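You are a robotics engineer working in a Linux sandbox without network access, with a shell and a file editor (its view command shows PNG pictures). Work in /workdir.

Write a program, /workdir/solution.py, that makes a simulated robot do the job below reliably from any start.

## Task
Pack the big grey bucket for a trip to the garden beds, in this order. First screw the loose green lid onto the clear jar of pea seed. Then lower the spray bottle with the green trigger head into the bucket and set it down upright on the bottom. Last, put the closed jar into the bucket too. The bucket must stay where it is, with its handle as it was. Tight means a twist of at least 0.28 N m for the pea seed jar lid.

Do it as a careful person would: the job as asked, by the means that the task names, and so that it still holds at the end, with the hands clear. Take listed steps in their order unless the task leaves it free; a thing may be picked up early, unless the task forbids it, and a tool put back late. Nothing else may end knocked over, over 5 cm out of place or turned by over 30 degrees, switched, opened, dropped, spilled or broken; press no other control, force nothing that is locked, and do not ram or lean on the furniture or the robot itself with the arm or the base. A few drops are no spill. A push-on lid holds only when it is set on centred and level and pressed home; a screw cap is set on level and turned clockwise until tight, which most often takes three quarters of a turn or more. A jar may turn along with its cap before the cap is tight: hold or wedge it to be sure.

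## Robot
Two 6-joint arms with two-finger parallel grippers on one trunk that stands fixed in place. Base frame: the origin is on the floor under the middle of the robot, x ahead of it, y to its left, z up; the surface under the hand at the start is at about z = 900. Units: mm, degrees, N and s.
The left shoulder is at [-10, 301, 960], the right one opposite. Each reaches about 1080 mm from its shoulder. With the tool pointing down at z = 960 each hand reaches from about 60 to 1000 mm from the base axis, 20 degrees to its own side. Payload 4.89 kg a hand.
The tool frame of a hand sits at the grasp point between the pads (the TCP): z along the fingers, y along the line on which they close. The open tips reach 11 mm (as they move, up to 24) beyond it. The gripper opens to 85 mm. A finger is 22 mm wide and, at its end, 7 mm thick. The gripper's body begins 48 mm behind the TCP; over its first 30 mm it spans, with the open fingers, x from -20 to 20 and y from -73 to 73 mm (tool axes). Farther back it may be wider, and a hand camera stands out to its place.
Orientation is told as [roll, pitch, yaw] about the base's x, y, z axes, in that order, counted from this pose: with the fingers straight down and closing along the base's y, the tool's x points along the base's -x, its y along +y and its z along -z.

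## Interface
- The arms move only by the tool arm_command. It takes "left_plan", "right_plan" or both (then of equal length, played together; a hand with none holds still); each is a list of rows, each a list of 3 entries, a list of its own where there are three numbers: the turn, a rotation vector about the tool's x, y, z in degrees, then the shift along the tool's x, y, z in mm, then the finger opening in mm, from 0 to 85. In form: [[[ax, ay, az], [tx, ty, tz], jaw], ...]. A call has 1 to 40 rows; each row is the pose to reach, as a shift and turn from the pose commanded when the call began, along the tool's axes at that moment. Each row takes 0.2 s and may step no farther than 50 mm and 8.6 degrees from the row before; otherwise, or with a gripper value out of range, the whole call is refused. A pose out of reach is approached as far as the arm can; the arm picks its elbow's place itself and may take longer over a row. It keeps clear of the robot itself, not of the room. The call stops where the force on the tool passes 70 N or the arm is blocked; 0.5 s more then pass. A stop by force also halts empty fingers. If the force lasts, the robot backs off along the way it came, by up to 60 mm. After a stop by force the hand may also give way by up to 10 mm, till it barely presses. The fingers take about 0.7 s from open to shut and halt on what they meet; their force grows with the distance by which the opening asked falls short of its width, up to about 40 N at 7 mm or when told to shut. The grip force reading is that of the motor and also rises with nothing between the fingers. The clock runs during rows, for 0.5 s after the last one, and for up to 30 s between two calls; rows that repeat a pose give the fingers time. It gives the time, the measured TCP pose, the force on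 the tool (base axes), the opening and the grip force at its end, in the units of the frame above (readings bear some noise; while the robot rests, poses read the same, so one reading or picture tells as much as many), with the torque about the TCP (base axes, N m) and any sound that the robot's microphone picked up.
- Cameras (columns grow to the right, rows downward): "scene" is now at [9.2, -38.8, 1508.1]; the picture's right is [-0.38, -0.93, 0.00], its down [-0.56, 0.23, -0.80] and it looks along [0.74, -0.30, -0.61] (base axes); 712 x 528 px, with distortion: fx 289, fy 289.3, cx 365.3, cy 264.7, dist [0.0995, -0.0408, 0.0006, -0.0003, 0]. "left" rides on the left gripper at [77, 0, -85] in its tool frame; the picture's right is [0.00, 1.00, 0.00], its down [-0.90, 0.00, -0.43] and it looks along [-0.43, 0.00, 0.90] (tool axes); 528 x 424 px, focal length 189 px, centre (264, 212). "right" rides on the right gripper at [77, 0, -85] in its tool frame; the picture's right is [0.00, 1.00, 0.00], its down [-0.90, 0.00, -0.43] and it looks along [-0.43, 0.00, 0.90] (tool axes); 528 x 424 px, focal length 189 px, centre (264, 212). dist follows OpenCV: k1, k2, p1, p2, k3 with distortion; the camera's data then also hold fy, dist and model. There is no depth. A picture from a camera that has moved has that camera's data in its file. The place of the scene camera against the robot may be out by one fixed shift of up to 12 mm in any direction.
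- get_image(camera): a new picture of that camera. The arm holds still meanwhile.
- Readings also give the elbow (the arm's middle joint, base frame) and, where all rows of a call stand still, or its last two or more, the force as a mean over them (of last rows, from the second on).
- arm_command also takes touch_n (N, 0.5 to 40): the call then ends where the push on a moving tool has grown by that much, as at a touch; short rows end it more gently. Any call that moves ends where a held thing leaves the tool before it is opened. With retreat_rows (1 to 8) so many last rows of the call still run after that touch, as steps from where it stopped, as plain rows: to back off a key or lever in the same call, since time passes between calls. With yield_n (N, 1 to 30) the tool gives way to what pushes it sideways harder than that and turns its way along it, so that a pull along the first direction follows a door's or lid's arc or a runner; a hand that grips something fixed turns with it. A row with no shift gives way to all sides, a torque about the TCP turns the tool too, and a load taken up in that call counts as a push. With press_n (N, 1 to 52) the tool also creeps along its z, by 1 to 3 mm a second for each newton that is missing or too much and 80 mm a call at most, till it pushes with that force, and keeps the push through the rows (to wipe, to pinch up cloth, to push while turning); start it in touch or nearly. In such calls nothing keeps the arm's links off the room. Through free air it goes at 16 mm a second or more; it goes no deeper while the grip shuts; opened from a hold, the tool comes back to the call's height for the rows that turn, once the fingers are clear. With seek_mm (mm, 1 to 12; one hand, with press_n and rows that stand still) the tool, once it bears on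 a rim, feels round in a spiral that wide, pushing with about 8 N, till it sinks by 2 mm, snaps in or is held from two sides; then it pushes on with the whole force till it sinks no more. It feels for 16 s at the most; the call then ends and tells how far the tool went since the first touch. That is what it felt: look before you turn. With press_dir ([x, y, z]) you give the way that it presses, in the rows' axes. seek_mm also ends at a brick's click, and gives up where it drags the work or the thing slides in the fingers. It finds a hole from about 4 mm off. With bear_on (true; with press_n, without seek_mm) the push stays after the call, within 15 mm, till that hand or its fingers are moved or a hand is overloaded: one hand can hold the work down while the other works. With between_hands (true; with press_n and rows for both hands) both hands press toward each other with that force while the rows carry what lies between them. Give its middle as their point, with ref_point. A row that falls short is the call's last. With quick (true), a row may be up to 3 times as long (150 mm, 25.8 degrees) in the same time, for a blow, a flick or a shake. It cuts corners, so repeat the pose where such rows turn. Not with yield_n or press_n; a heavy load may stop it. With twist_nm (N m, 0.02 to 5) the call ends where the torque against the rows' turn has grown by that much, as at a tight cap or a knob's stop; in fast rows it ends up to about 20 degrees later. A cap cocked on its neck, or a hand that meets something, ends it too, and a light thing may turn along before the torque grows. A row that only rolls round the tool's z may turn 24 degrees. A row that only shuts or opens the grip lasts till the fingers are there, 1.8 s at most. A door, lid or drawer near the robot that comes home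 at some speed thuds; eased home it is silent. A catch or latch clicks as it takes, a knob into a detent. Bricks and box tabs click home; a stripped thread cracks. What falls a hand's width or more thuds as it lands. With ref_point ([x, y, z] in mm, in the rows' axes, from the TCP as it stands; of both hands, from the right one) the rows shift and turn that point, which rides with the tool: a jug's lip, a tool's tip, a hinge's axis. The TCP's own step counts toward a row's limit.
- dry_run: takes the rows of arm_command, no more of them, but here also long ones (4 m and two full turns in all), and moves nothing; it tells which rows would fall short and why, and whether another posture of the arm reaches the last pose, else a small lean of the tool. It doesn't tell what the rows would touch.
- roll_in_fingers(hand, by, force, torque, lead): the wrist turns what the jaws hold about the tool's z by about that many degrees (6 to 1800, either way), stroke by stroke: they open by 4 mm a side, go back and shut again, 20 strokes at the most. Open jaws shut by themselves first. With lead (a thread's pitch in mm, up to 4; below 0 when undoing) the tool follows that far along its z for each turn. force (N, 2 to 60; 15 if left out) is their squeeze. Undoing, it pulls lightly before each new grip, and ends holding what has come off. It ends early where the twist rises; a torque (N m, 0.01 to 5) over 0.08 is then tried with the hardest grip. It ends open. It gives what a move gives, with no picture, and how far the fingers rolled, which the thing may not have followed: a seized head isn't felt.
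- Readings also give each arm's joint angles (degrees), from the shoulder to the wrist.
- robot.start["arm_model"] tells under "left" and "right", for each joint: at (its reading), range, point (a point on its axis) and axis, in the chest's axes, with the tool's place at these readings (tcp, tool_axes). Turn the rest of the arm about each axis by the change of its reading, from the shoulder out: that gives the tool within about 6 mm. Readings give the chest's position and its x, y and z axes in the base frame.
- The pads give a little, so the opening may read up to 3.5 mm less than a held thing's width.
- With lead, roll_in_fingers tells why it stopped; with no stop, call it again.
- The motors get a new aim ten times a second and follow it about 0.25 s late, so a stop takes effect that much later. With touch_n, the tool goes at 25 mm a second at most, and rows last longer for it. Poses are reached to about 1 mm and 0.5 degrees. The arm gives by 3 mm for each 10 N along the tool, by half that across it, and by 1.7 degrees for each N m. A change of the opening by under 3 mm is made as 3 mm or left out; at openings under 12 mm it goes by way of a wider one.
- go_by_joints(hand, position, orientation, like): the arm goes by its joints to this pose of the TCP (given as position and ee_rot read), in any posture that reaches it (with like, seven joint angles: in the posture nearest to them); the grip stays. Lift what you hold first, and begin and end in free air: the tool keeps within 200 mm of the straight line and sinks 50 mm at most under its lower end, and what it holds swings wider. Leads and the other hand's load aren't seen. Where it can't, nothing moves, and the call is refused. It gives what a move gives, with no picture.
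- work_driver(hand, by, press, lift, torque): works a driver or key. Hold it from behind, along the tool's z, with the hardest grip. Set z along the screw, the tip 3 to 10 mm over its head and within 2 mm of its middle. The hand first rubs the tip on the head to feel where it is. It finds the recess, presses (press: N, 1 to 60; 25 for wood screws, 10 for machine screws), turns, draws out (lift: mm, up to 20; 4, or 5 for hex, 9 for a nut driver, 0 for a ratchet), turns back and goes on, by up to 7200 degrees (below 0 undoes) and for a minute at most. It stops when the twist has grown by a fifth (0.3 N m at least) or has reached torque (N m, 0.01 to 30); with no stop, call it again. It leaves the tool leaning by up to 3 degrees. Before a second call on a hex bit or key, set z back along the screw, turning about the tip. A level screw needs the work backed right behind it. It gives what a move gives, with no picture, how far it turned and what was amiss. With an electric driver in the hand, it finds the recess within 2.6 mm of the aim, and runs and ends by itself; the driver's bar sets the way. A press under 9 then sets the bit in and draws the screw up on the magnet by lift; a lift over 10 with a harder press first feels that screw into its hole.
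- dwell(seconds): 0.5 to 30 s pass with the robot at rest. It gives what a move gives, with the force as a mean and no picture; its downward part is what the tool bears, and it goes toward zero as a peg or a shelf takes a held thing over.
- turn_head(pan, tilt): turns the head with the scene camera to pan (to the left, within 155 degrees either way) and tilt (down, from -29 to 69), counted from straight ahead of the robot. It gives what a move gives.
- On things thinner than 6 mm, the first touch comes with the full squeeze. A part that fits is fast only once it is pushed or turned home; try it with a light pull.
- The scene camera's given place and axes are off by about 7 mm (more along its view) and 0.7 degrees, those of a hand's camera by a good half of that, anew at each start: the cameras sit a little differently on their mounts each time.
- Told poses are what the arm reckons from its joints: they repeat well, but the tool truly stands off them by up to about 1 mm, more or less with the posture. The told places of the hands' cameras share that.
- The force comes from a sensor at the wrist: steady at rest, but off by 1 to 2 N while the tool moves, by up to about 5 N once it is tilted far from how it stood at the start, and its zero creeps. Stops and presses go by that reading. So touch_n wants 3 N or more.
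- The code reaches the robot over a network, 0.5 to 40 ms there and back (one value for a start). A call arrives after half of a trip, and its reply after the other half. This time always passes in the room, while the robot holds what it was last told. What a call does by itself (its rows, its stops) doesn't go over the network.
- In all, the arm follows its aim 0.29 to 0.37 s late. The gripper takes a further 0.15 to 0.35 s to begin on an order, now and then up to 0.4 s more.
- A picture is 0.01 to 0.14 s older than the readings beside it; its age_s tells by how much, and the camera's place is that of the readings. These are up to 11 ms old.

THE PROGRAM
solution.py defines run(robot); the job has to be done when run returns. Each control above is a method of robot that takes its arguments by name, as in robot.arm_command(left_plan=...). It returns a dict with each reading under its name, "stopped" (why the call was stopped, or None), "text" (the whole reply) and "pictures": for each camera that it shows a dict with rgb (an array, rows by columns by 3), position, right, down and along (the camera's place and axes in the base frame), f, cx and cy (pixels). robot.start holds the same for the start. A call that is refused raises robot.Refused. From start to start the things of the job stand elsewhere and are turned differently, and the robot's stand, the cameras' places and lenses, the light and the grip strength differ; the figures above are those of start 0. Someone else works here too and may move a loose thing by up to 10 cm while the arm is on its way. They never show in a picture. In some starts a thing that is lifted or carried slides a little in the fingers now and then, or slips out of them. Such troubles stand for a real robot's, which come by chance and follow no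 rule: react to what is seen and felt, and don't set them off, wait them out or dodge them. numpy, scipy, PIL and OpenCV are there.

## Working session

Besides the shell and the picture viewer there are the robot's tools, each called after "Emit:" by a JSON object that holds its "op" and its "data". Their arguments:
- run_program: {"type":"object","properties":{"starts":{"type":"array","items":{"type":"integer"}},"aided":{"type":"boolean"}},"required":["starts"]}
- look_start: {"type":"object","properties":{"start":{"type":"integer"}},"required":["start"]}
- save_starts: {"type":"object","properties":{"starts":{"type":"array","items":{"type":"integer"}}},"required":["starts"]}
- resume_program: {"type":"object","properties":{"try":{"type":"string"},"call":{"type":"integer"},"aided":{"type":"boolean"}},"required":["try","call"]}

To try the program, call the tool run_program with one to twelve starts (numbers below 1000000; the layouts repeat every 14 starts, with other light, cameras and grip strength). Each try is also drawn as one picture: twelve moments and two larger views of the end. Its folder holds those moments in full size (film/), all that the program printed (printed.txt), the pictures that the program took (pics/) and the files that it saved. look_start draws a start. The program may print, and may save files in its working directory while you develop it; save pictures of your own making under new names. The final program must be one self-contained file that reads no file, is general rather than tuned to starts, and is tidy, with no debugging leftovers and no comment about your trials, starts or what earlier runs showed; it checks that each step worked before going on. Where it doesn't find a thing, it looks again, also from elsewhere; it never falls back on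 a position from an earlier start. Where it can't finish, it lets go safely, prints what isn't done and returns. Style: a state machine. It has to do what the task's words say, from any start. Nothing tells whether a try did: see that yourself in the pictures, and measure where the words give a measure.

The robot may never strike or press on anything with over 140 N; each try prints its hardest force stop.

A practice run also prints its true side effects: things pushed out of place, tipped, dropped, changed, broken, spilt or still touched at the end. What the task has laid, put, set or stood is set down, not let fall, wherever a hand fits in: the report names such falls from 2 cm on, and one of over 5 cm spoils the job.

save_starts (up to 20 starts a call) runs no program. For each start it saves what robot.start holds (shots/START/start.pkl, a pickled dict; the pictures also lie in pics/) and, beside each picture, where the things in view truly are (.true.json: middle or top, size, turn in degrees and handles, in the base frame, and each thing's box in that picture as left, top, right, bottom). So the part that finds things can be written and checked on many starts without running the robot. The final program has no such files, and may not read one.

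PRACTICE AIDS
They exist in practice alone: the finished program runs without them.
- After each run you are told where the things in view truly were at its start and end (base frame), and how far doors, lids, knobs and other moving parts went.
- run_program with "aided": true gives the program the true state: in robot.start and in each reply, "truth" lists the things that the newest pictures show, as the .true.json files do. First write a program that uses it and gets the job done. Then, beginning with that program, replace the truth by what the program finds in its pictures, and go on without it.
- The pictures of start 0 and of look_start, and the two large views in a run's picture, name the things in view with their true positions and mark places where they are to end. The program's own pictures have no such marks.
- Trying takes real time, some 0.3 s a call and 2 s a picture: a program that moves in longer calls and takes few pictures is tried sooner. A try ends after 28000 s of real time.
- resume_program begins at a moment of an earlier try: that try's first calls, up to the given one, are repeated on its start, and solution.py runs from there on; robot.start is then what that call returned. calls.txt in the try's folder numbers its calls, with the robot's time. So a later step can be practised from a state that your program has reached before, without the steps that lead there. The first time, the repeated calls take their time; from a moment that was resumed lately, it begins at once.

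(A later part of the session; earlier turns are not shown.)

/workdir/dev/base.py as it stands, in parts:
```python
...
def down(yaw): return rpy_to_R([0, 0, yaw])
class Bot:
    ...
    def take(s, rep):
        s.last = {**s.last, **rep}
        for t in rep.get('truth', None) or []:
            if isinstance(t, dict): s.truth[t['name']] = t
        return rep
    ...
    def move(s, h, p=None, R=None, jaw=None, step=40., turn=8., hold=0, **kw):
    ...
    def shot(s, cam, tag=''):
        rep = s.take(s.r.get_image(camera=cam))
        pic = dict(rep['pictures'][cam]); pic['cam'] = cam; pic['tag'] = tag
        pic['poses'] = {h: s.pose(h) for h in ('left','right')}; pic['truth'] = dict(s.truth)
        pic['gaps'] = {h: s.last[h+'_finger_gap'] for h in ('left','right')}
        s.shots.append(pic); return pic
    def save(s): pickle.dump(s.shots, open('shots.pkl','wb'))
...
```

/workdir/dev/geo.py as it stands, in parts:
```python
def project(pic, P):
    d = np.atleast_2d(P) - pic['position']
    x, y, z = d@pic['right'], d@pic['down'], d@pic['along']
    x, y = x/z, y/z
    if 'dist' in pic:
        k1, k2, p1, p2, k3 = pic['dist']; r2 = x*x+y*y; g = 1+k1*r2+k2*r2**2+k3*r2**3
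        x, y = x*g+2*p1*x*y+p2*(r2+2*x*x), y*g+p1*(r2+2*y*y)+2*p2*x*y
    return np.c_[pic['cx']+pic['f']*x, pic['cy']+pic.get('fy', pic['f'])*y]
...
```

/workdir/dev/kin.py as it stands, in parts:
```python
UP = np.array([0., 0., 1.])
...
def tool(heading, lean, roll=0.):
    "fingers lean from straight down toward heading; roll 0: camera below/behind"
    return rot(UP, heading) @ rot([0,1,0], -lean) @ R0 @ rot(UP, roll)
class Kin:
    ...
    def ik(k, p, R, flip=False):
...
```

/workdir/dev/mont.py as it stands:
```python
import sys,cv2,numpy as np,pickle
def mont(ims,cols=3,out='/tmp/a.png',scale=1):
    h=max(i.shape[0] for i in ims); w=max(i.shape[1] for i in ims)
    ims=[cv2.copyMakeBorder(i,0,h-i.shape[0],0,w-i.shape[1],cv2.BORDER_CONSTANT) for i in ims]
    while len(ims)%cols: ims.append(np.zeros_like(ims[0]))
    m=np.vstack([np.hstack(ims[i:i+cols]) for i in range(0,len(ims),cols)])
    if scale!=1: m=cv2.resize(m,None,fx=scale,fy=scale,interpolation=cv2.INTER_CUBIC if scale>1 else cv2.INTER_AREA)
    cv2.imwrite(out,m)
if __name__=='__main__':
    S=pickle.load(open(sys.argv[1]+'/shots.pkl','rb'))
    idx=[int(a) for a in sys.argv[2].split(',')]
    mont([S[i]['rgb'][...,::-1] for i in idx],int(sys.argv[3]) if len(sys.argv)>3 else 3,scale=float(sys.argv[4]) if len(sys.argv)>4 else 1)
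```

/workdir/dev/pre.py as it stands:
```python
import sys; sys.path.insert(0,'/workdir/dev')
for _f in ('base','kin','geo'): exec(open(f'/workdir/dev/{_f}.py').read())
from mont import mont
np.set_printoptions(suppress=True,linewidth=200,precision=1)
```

Emit:
{"op": "save_starts", "data": {"starts": [40,41,42,43,44,45,46,47,48,49,50,51,52,53,54,55,56,57,58,59]}}

```text
shots/40: start.pkl, pics/000_scene.true.json, pics/000_right.true.json, pics/000_left.true.json
shots/41: start.pkl, pics/000_scene.true.json, pics/000_right.true.json, pics/000_left.true.json
shots/42: start.pkl, pics/000_scene.true.json, pics/000_right.true.json, pics/000_left.true.json
shots/43: start.pkl, pics/000_scene.true.json, pics/000_right.true.json, pics/000_left.true.json
shots/44: start.pkl, pics/000_scene.true.json, pics/000_right.true.json, pics/000_left.true.json
shots/45: start.pkl, pics/000_scene.true.json, pics/000_right.true.json, pics/000_left.true.json
shots/46: start.pkl, pics/000_scene.true.json, pics/000_right.true.json, pics/000_left.true.json
shots/47: start.pkl, pics/000_scene.true.json, pics/000_right.true.json, pics/000_left.true.json
shots/48: start.pkl, pics/000_scene.true.json, pics/000_right.true.json, pics/000_left.true.json
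shots/49: start.pkl, pics/000_scene.true.json, pics/000_right.true.json, pics/000_left.true.json
shots/50: start.pkl, pics/000_scene.true.json, pics/000_right.true.json, pics/000_left.true.json
shots/51: start.pkl, pics/000_scene.true.json, pics/000_right.true.json, pics/000_left.true.json
shots/52: start.pkl, pics/000_scene.true.json, pics/000_right.true.json, pics/000_left.true.json
shots/53: start.pkl, pics/000_scene.true.json, pics/000_right.true.json, pics/000_left.true.json
shots/54: start.pkl, pics/000_scene.true.json, pics/000_right.true.json, pics/000_left.true.json
shots/55: start.pkl, pics/000_scene.true.json, pics/000_right.true.json, pics/000_left.true.json
shots/56: start.pkl, pics/000_scene.true.json, pics/000_right.true.json, pics/000_left.true.json
shots/57: start.pkl, pics/000_scene.true.json, pics/000_right.true.json, pics/000_left.true.json
shots/58: start.pkl, pics/000_scene.true.json, pics/000_right.true.json, pics/000_left.true.json
shots/59: start.pkl, pics/000_scene.true.json, pics/000_right.true.json, pics/000_left.true.json
```

```bash
cd /workdir; cat > /tmp/t.py <<'EOF'
exec(open("dev/pre.py").read())
ims=[];st=[]
for s in range(60):
    S=pickle.load(open(f'shots/{s}/start.pkl','rb'))
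    for c in ('scene','left','right'):
        p=S['pictures'][c]
        g=np.array([[x,y,900] for x in range(380,700,20) for y in range(-300,300,20)],float)
        uv=project(p,g).round().astype(int); m=np.median(p['rgb'][uv[:,1].clip(0,p['rgb'].shape[0]-1),uv[:,0].clip(0,p['rgb'].shape[1]-1)],0)
        st.append((s,c,m,p['rgb']))
M=np.array([x[2] for x in st]); L=M.mean(1); rb=M[:,0]/M[:,2]; gg=M[:,1]*2/(M[:,0]+M[:,2])
print(np.percentile(L,[0,5,50,95,100]), np.percentile(rb*100,[0,5,50,95,100]), np.percentile(gg*100,[0,5,50,95,100]))
pick=list(np.argsort(L)[:3])+list(np.argsort(L)[-5:])+list(np.argsort(rb)[:2])+list(np.argsort(rb)[-2:])+list(np.argsort(gg)[:2])+list(np.argsort(gg)[-2:])
for i in pick:
    im=cv2.resize(st[i][3][...,::-1],(400,310),interpolation=cv2.INTER_AREA); cv2.putText(im,f'{st[i][0]} {st[i][1]}',(5,20),0,.7,(0,0,255),2); ims.append(im)
mont(ims,4)
EOF
python3 /tmp/t.py
```

```text
[136.7 151.7 180.1 209.7 254.3] [ 72.3  92.2 103.3 116.2 121.9] [ 94.   96.4  98.9 100.9 102.3]
```

View /tmp/a.png

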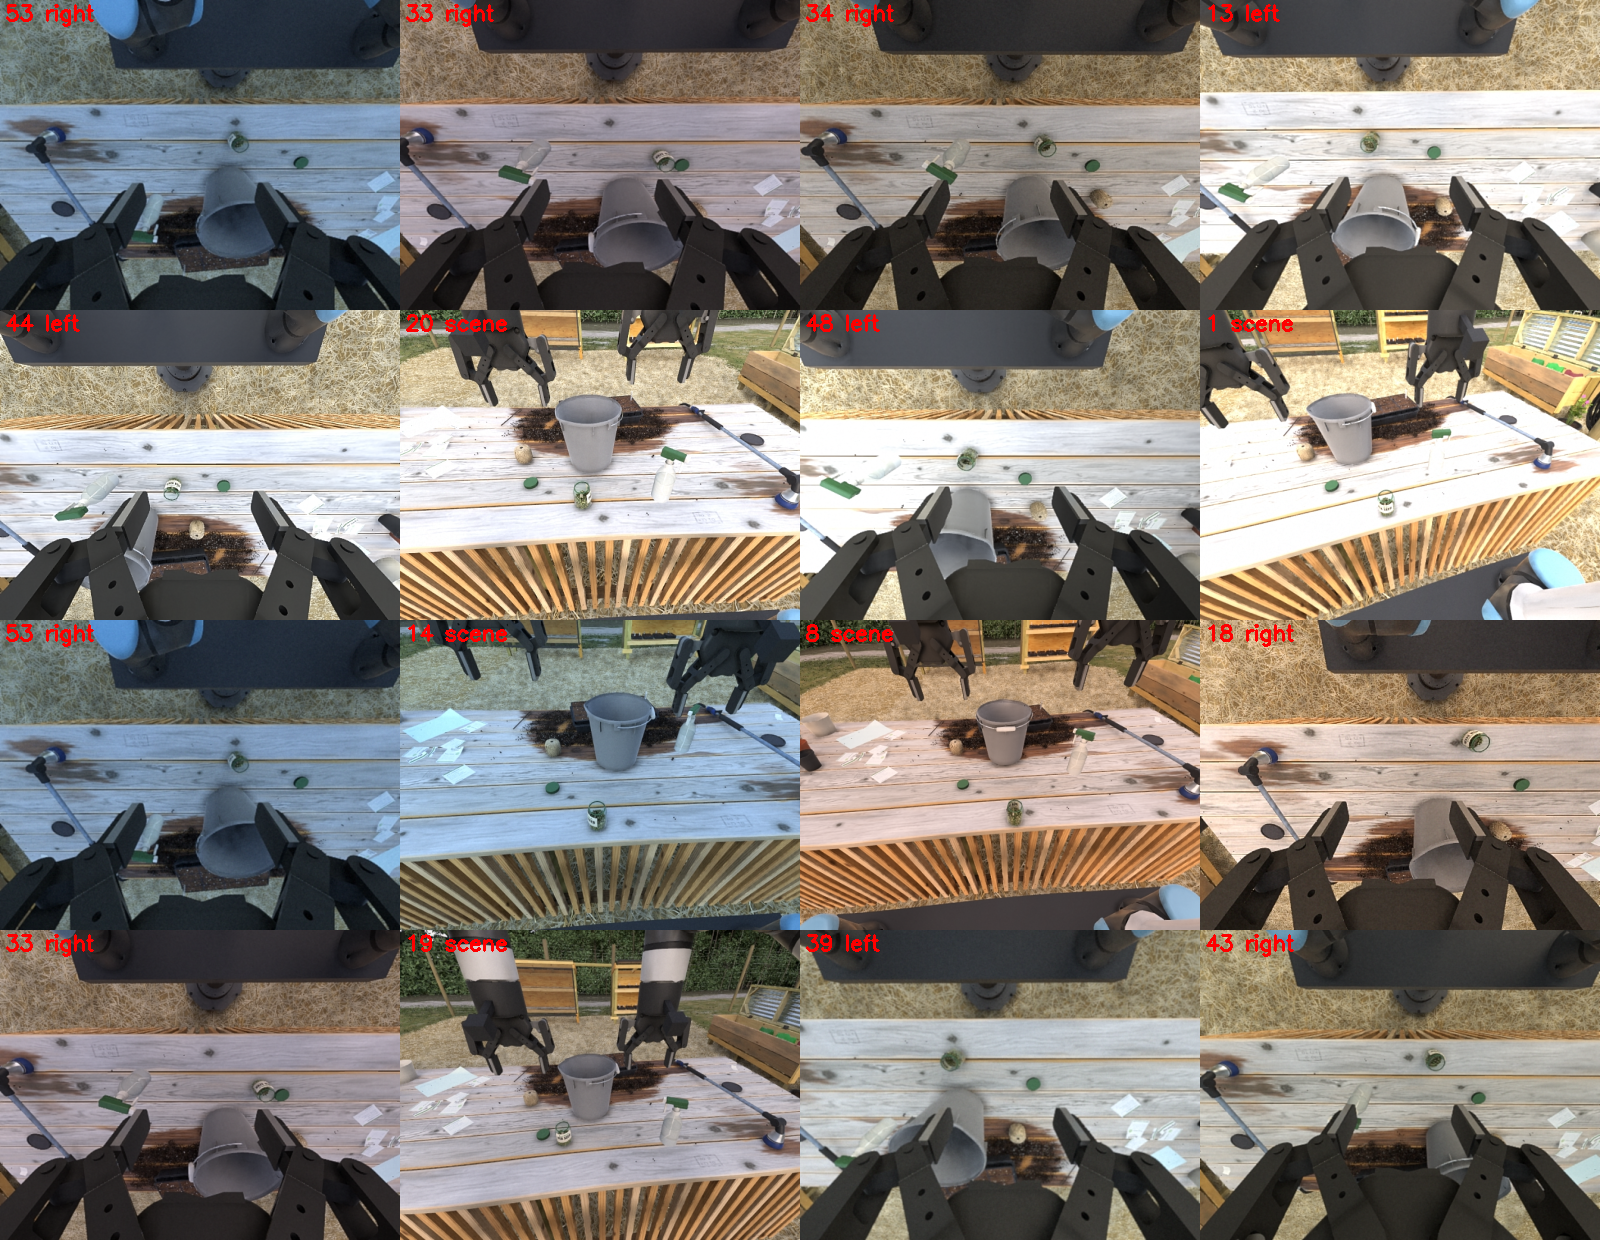

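```bash
cd /workdir; cat > dev/e4.py <<'EOF'
def run(robot):
    b = Bot(robot); T = b.truth; K = {h: Kin(robot.start, h) for h in ('left','right')}
    def view(h, target, heading, lean, back, up, tag):
        R = tool(heading, lean); d = np.array([math.cos(math.radians(heading)), math.sin(math.radians(heading)), 0])
        p = np.array(target, float) - back*d + up*UP - R@[77, 0, -85]
        if K[h].ik(p, R) is None: print('unreachable', tag, p); return
        b.move(h, p, R, hold=1); b.shot(h, tag)
    def radial(h, p): return math.degrees(math.atan2(p[1]-K[h].base[1], p[0]-K[h].base[0]))
    jar = np.array(T['pea seed jar']['centre']); bot = np.array(T['plant mister']['centre']); bu = np.array(T['bucket']['centre'])
    b.move('left', [350, 420, 1330], down(0)); b.move('right', [350, -480, 1330], down(0))
    b.take(robot.turn_head(pan=-10, tilt=38)); b.shot('scene', 'scene')
    rim = [bu[0], bu[1], 1165]; ring = [jar[0], jar[1], 990]
    view('left', rim, radial('left', bu), 35, 220, 200, 'bucket')
    b.move('left', [jar[0], jar[1], 1250], down(0))
    view('left', ring, 0, 0, 30, 290, 'jar')
    view('left', ring, -110, 0, 30, 190, 'jar')
    view('left', ring, 0, 0, 77, 150, 'jar')
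    view('left', ring, 90, 0, 50, 170, 'jar')
    b.move('left', [560, 220, 1100], down(0)); b.shot('left', 'lid')
    lid = T['pea seed jar lid']['centre']
    view('left', [lid[0], lid[1], 915], 0, 0, 77, 150, 'lid')
    b.move('left', [350, 420, 1330], down(0))
    view('right', rim, radial('right', bu), 35, 220, 200, 'bucket')
    b.move('right', [jar[0], jar[1], 1280], down(0))
    view('right', ring, 0, 0, 30, 290, 'jar')
    view('right', ring, 110, 0, 30, 190, 'jar')
    view('right', ring, -90, 0, 50, 170, 'jar')
    b.move('right', [jar[0], jar[1], 1250], down(0))
    head = [bot[0], bot[1], 1125]; r = radial('right', bot)
    view('right', head, r, 25, 150, 180, 'head')
    view('right', head, r, 10, 80, 150, 'head')
    view('right', head, r+50, 20, 120, 130, 'head')
    view('right', head, r-50, 20, 120, 130, 'head')
    view('right', head, r, 55, 220, 40, 'head')
    b.save()
EOF
cat dev/base.py dev/kin.py dev/e4.py > solution.py
```

```text
(no output)
```

Emit:
{"op": "run_program", "data": {"starts": [53,33,48,44,1,14,18,8], "aided": true}}

```text
start 53: the program ran to its end; ended at 59 s after 40 calls; force stops 0; side effects: none; picture: runs/008_start53/film.png
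truly, at the start (base frame, mm): pea seed jar middle [434.0, -73.0, 951.0], turned 4.0 degrees; plant mister middle [771.0, -430.0, 1012.0], turned -101.0 degrees; bucket middle [679.0, -87.0, 1032.0], turned 63.0 degrees
truly, at the end (base frame, mm): pea seed jar middle [434.0, -73.0, 951.0], turned 4.0 degrees; plant mister middle [771.0, -430.0, 1012.0], turned -101.0 degrees; bucket middle [713.0, -101.0, 1032.0], turned 73.0 degrees; plant mister trigger middle [777.0, -399.0, 1078.0], turned to -0.0 degrees (shut 0.0, open 20.0); bucket handle middle [840.0, -140.0, 1138.0], turned to 93.0 degrees (shut 93.0, open -93.0); watering wand middle [813.0, -789.0, 958.0], turned -90.0 degrees
truly, parts that move: bucket handle turns from 93 (shut) to -93 (open) degrees: 93 at the start, 93 to 93 on the way, 93 at the end; plant mister trigger turns from 0 (shut) to 20 (open) degrees: -0 at the start, -0 to -0 on the way, -0 at the end

start 33: the program ran to its end; ended at 59 s after 40 calls; force stops 0; side effects: none; picture: runs/008_start33/film.png
truly, at the start (base frame, mm): pea seed jar middle [557.0, 127.0, 951.0], turned -76.0 degrees; plant mister middle [517.0, -338.0, 1012.0], turned -111.0 degrees; bucket middle [774.0, 2.0, 1032.0], turned 0.0 degrees; plant mister trigger middle [528.0, -308.0, 1078.0], turned to -0.0 degrees (shut 0.0, open 20.0)
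truly, at the end (base frame, mm): pea seed jar middle [557.0, 127.0, 951.0], turned -76.0 degrees; plant mister middle [517.0, -338.0, 1012.0], turned -111.0 degrees; bucket middle [774.0, 2.0, 1032.0], turned 0.0 degrees; plant mister trigger middle [528.0, -308.0, 1078.0], turned to -0.0 degrees (shut 0.0, open 20.0); bucket handle middle [773.0, -131.0, 1138.0], turned to 93.0 degrees (shut 93.0, open -93.0)
truly, parts that move: plant mister trigger turns from 0 (shut) to 20 (open) degrees: -0 at the start, -0 to -0 on the way, -0 at the end; bucket handle turns from 93 (shut) to -93 (open) degrees: 93 at the start, 93 to 93 on the way, 93 at the end

start 48: the program ran to its end; ended at 57 s after 40 calls; force stops 0; side effects: none; picture: runs/008_start48/film.png
truly, at the start (base frame, mm): pea seed jar middle [488.0, 49.0, 951.0], turned 6.0 degrees; plant mister middle [502.0, -278.0, 1012.0], turned 50.0 degrees; bucket middle [763.0, 18.0, 1032.0], turned 38.0 degrees; plant mister trigger middle [482.0, -302.0, 1078.0], turned to -0.0 degrees (shut 0.0, open 20.0)
truly, at the end (base frame, mm): pea seed jar middle [488.0, 49.0, 951.0], turned 6.0 degrees; plant mister middle [502.0, -278.0, 1012.0], turned 50.0 degrees; bucket middle [763.0, 18.0, 1032.0], turned 38.0 degrees; plant mister trigger middle [482.0, -302.0, 1078.0], turned to -0.0 degrees (shut 0.0, open 20.0)
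truly, parts that move: plant mister trigger turns from 0 (shut) to 20 (open) degrees: -0 at the start, -0 to -0 on the way, -0 at the end; bucket handle turns from 93 (shut) to -93 (open) degrees: 93 at the start, 93 to 93 on the way, 93 at the end

start 44: the program ran to its end; ended at 57 s after 38 calls; force stops 0; side effects: none; picture: runs/008_start44/film.png
truly, at the start (base frame, mm): pea seed jar middle [637.0, 13.0, 951.0], turned -99.0 degrees; plant mister middle [617.0, -273.0, 1012.0], turned 100.0 degrees; bucket middle [850.0, -191.0, 1032.0], turned -90.0 degrees; plant mister trigger middle [622.0, -304.0, 1078.0], turned to -0.0 degrees (shut 0.0, open 20.0); bucket handle middle [717.0, -191.0, 1138.0], turned to 93.0 degrees (shut 93.0, open -93.0)
truly, at the end (base frame, mm): pea seed jar middle [637.0, 13.0, 951.0], turned -99.0 degrees; plant mister middle [617.0, -273.0, 1012.0], turned 100.0 degrees; bucket middle [850.0, -191.0, 1032.0], turned -90.0 degrees; plant mister trigger middle [622.0, -304.0, 1078.0], turned to -0.0 degrees (shut 0.0, open 20.0); bucket handle middle [717.0, -191.0, 1138.0], turned to 93.0 degrees (shut 93.0, open -93.0)
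truly, parts that move: plant mister trigger turns from 0 (shut) to 20 (open) degrees: -0 at the start, -0 to -0 on the way, -0 at the end; bucket handle turns from 93 (shut) to -93 (open) degrees: 93 at the start, 93 to 93 on the way, 93 at the end
unreachable bucket [ 764.43426831 -124.82194676 1339.53746183]

start 1: the program ran to its end; ended at 60 s after 40 calls; force stops 0; side effects: none; picture: runs/008_start1/film.png
truly, at the start (base frame, mm): pea seed jar middle [413.0, -43.0, 951.0], turned -114.0 degrees; plant mister middle [567.0, -329.0, 1012.0], turned 77.0 degrees; bucket middle [834.0, 75.0, 1032.0], turned -1.0 degrees; plant mister trigger middle [560.0, -360.0, 1078.0], turned to -0.0 degrees (shut 0.0, open 20.0)
truly, at the end (base frame, mm): pea seed jar middle [413.0, -43.0, 951.0], turned -114.0 degrees; plant mister middle [567.0, -329.0, 1012.0], turned 77.0 degrees; bucket middle [834.0, 75.0, 1032.0], turned -1.0 degrees; plant mister trigger middle [560.0, -360.0, 1078.0], turned to -0.0 degrees (shut 0.0, open 20.0)
truly, parts that move: plant mister trigger turns from 0 (shut) to 20 (open) degrees: -0 at the start, -0 to -0 on the way, -0 at the end; bucket handle turns from 93 (shut) to -93 (open) degrees: 93 at the start, 93 to 93 on the way, 93 at the end

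start 14: the program ran to its end; ended at 60 s after 40 calls; force stops 0; side effects: none; picture: runs/008_start14/film.png
truly, at the start (base frame, mm): pea seed jar middle [421.0, -9.0, 951.0], turned -154.0 degrees; plant mister middle [838.0, -470.0, 1012.0], turned -44.0 degrees; bucket middle [801.0, -117.0, 1032.0], turned -8.0 degrees
truly, at the end (base frame, mm): pea seed jar middle [421.0, -9.0, 951.0], turned -154.0 degrees; plant mister middle [838.0, -470.0, 1012.0], turned -44.0 degrees; bucket middle [801.0, -117.0, 1032.0], turned -8.0 degrees; plant mister trigger middle [815.0, -449.0, 1078.0], turned to -0.0 degrees (shut 0.0, open 20.0); bucket handle middle [782.0, -249.0, 1138.0], turned to 93.0 degrees (shut 93.0, open -93.0); watering wand middle [863.0, -839.0, 958.0], turned -90.0 degrees
truly, parts that move: bucket handle turns from 93 (shut) to -93 (open) degrees: 93 at the start, 93 to 93 on the way, 93 at the end; plant mister trigger turns from 0 (shut) to 20 (open) degrees: -0 at the start, -0 to -0 on the way, -0 at the end

start 18: the program ran to its end; ended at 59 s after 40 calls; force stops 0; side effects: none; picture: runs/008_start18/film.png
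truly, at the start (base frame, mm): pea seed jar middle [400.0, -33.0, 951.0], turned -38.0 degrees; plant mister middle [760.0, -568.0, 1012.0], turned -74.0 degrees; bucket middle [779.0, -114.0, 1032.0], turned 166.0 degrees
truly, at the end (base frame, mm): pea seed jar middle [400.0, -33.0, 951.0], turned -38.0 degrees; plant mister middle [760.0, -568.0, 1012.0], turned -74.0 degrees; bucket middle [779.0, -114.0, 1032.0], turned 166.0 degrees; plant mister trigger middle [752.0, -538.0, 1078.0], turned to -0.0 degrees (shut 0.0, open 20.0); watering wand middle [863.0, -789.0, 958.0], turned -90.0 degrees
truly, parts that move: bucket handle turns from 93 (shut) to -93 (open) degrees: 93 at the start, 93 to 93 on the way, 93 at the end; plant mister trigger turns from 0 (shut) to 20 (open) degrees: -0 at the start, -0 to -0 on the way, -0 at the end

start 8: the program ran to its end; ended at 61 s after 40 calls; force stops 0; side effects: none; picture: runs/008_start8/film.png
truly, at the start (base frame, mm): pea seed jar middle [388.0, -61.0, 951.0], turned 116.0 degrees; plant mister middle [659.0, -403.0, 1012.0], turned -132.0 degrees; bucket middle [841.0, -50.0, 1032.0], turned -90.0 degrees; bucket handle middle [708.0, -50.0, 1138.0], turned to 93.0 degrees (shut 93.0, open -93.0)
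truly, at the end (base frame, mm): pea seed jar middle [388.0, -61.0, 951.0], turned 116.0 degrees; plant mister middle [659.0, -403.0, 1012.0], turned -132.0 degrees; bucket middle [841.0, -50.0, 1032.0], turned -90.0 degrees; plant mister trigger middle [680.0, -379.0, 1078.0], turned to -0.0 degrees (shut 0.0, open 20.0); bucket handle middle [708.0, -50.0, 1138.0], turned to 93.0 degrees (shut 93.0, open -93.0)
truly, parts that move: bucket handle turns from 93 (shut) to -93 (open) degrees: 93 at the start, 93 to 93 on the way, 93 at the end; plant mister trigger turns from 0 (shut) to 20 (open) degrees: -0 at the start, -0 to -0 on the way, -0 at the end
```

```bash
cd /workdir; cat > /tmp/t.py <<'EOF'
exec(open("dev/pre.py").read())
S=pickle.load(open('runs/008_start53/shots.pkl','rb'))
for i,p in enumerate(S): print(i,p['cam'],p['tag'],p['truth']['bucket']['centre'][:2],end='; ')
A=pickle.load(open('runs/008_start48/shots.pkl','rb'))
ims=[cv2.resize(p['rgb'][...,::-1],(396,318),interpolation=cv2.INTER_AREA) for p in [S[i] for i in (0,1,3,4,8,12,13,14,15,16)]+[A[i] for i in (1,3,4,8,13,16)]]
mont(ims,4)
EOF
python3 /tmp/t.py
```

```text
0 scene scene [679.0, -87.0]; 1 left bucket [679.0, -87.0]; 2 left jar [679.0, -87.0]; 3 left jar [679.0, -87.0]; 4 left jar [679.0, -87.0]; 5 left jar [679.0, -87.0]; 6 left lid [679.0, -87.0]; 7 left lid [679.0, -87.0]; 8 right bucket [679.0, -87.0]; 9 right jar [679.0, -87.0]; 10 right jar [679.0, -87.0]; 11 right jar [679.0, -87.0]; 12 right head [679.0, -87.0]; 13 right head [679.0, -87.0]; 14 right head [713.0, -101.0]; 15 right head [713.0, -101.0]; 16 right head [713.0, -101.0]; 
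```

View /tmp/a.png

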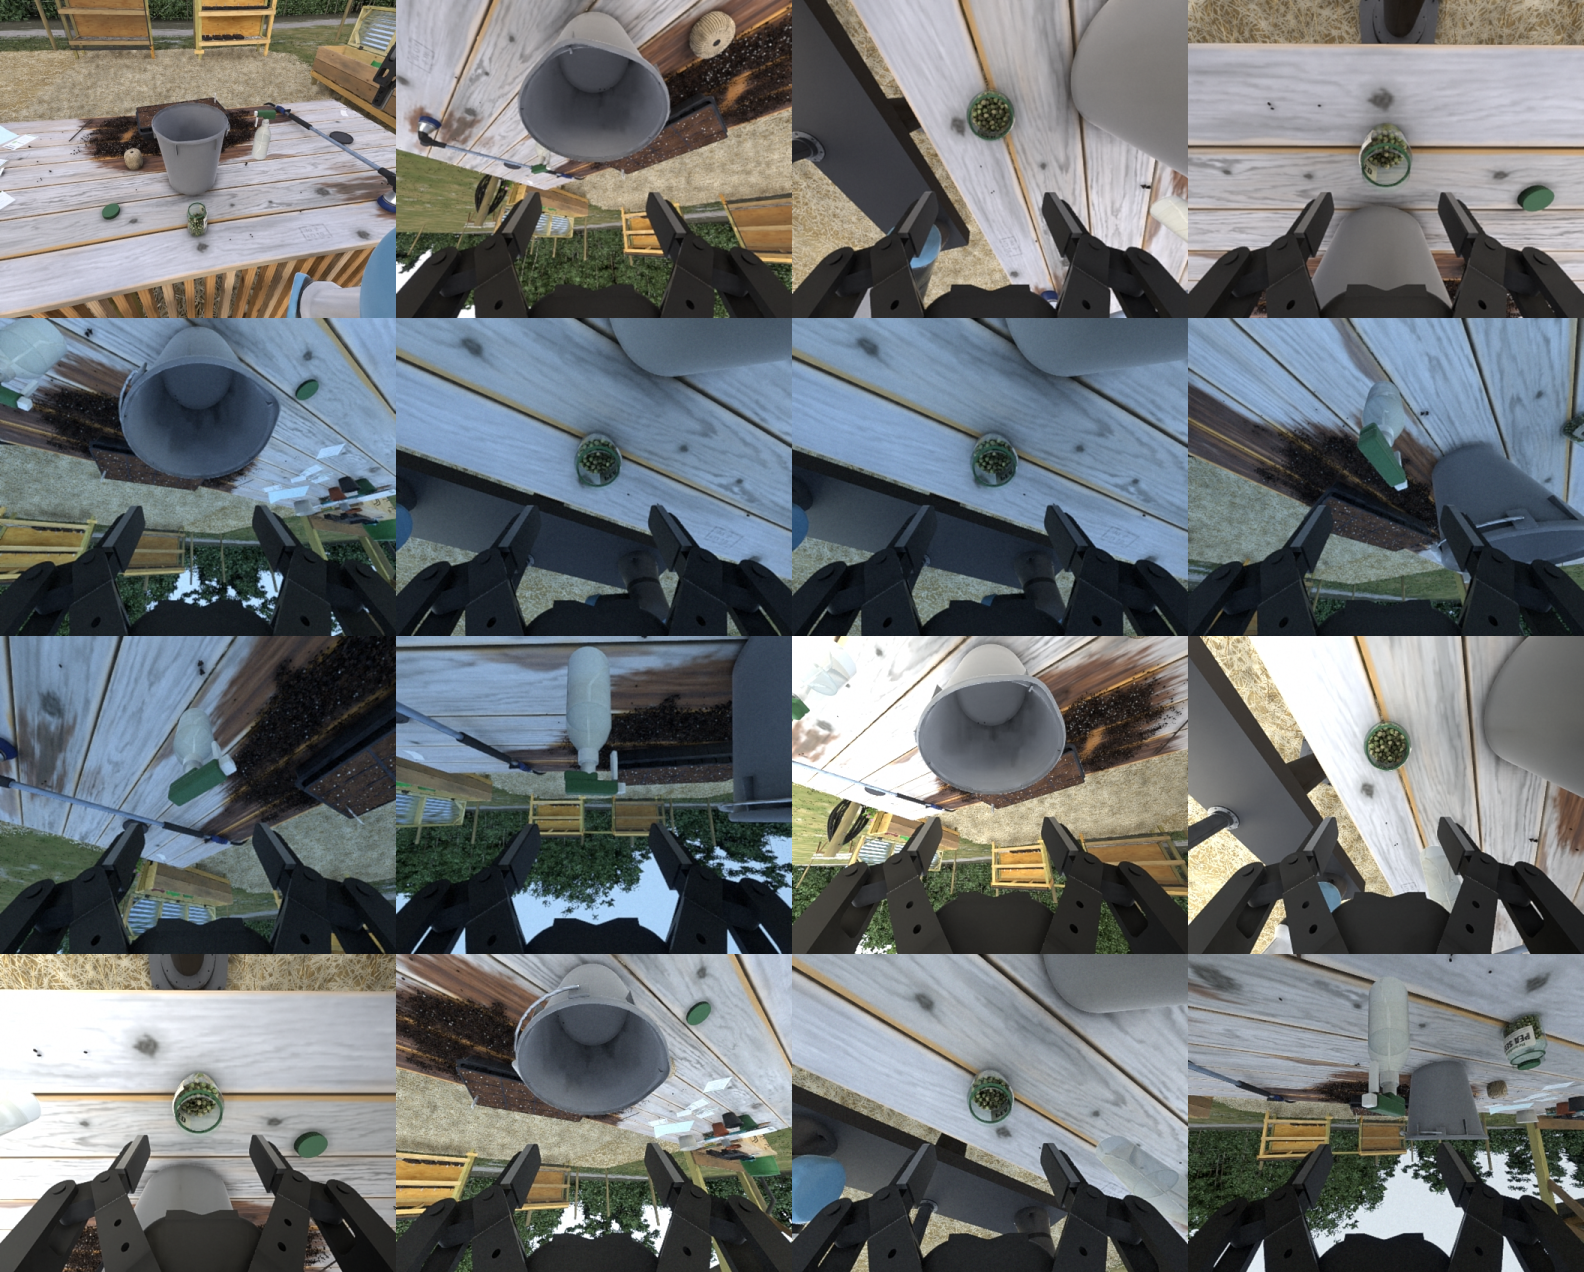

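```bash
cd /workdir; cat > /tmp/t.py <<'EOF'
exec(open("dev/pre.py").read())
def ortho(p,O,ea,eb,ra,rb,k=4,grid=10):
    A,B=np.meshgrid(np.arange(ra[0],ra[1],1/k),np.arange(rb[1],rb[0],-1/k))
    pts=O+A.reshape(-1,1)*ea+B.reshape(-1,1)*eb
    uv=project(p,pts).astype(np.float32).reshape(A.shape+(2,))
    im=cv2.remap(p['rgb'][...,::-1],uv[...,0],uv[...,1],cv2.INTER_CUBIC)
    im=(255*(im/255.)**0.7).astype(np.uint8)
    for a in range(ra[0]//20*20,ra[1],20):
        x=int((a-ra[0])*k); cv2.line(im,(x,0),(x,im.shape[0]),(0,150,150),1); cv2.putText(im,str(a),(x+2,12),0,.4,(0,0,255))
    for a in range(rb[0]//20*20,rb[1],20):
        y=int((rb[1]-a)*k); cv2.line(im,(0,y),(im.shape[1],y),(0,150,150),1); cv2.putText(im,str(a),(2,y-2),0,.4,(0,0,255))
    return im
ims=[]
for s in (53,44,1):
    S=pickle.load(open(f'runs/008_start{s}/shots.pkl','rb')); p=S[-1]; t=p['truth']['plant mister']
    y=math.radians(t['yaw']+180); n=np.array([math.cos(y),math.sin(y),0]); O=np.array(t['centre'][:2]+[0.])
    ims.append(ortho(p,O,n,UP,(-60,60),(890,1140),3.3))
S=pickle.load(open('runs/005_start3/shots.pkl','rb')); p=S[3]
ims.append(ortho(p,np.array([530,-154,0.]),np.array([-.342,.94,0]),UP,(-60,60),(890,1140),3.3))
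mont(ims,4)
EOF
python3 /tmp/t.py
```

```text
(no output)
```

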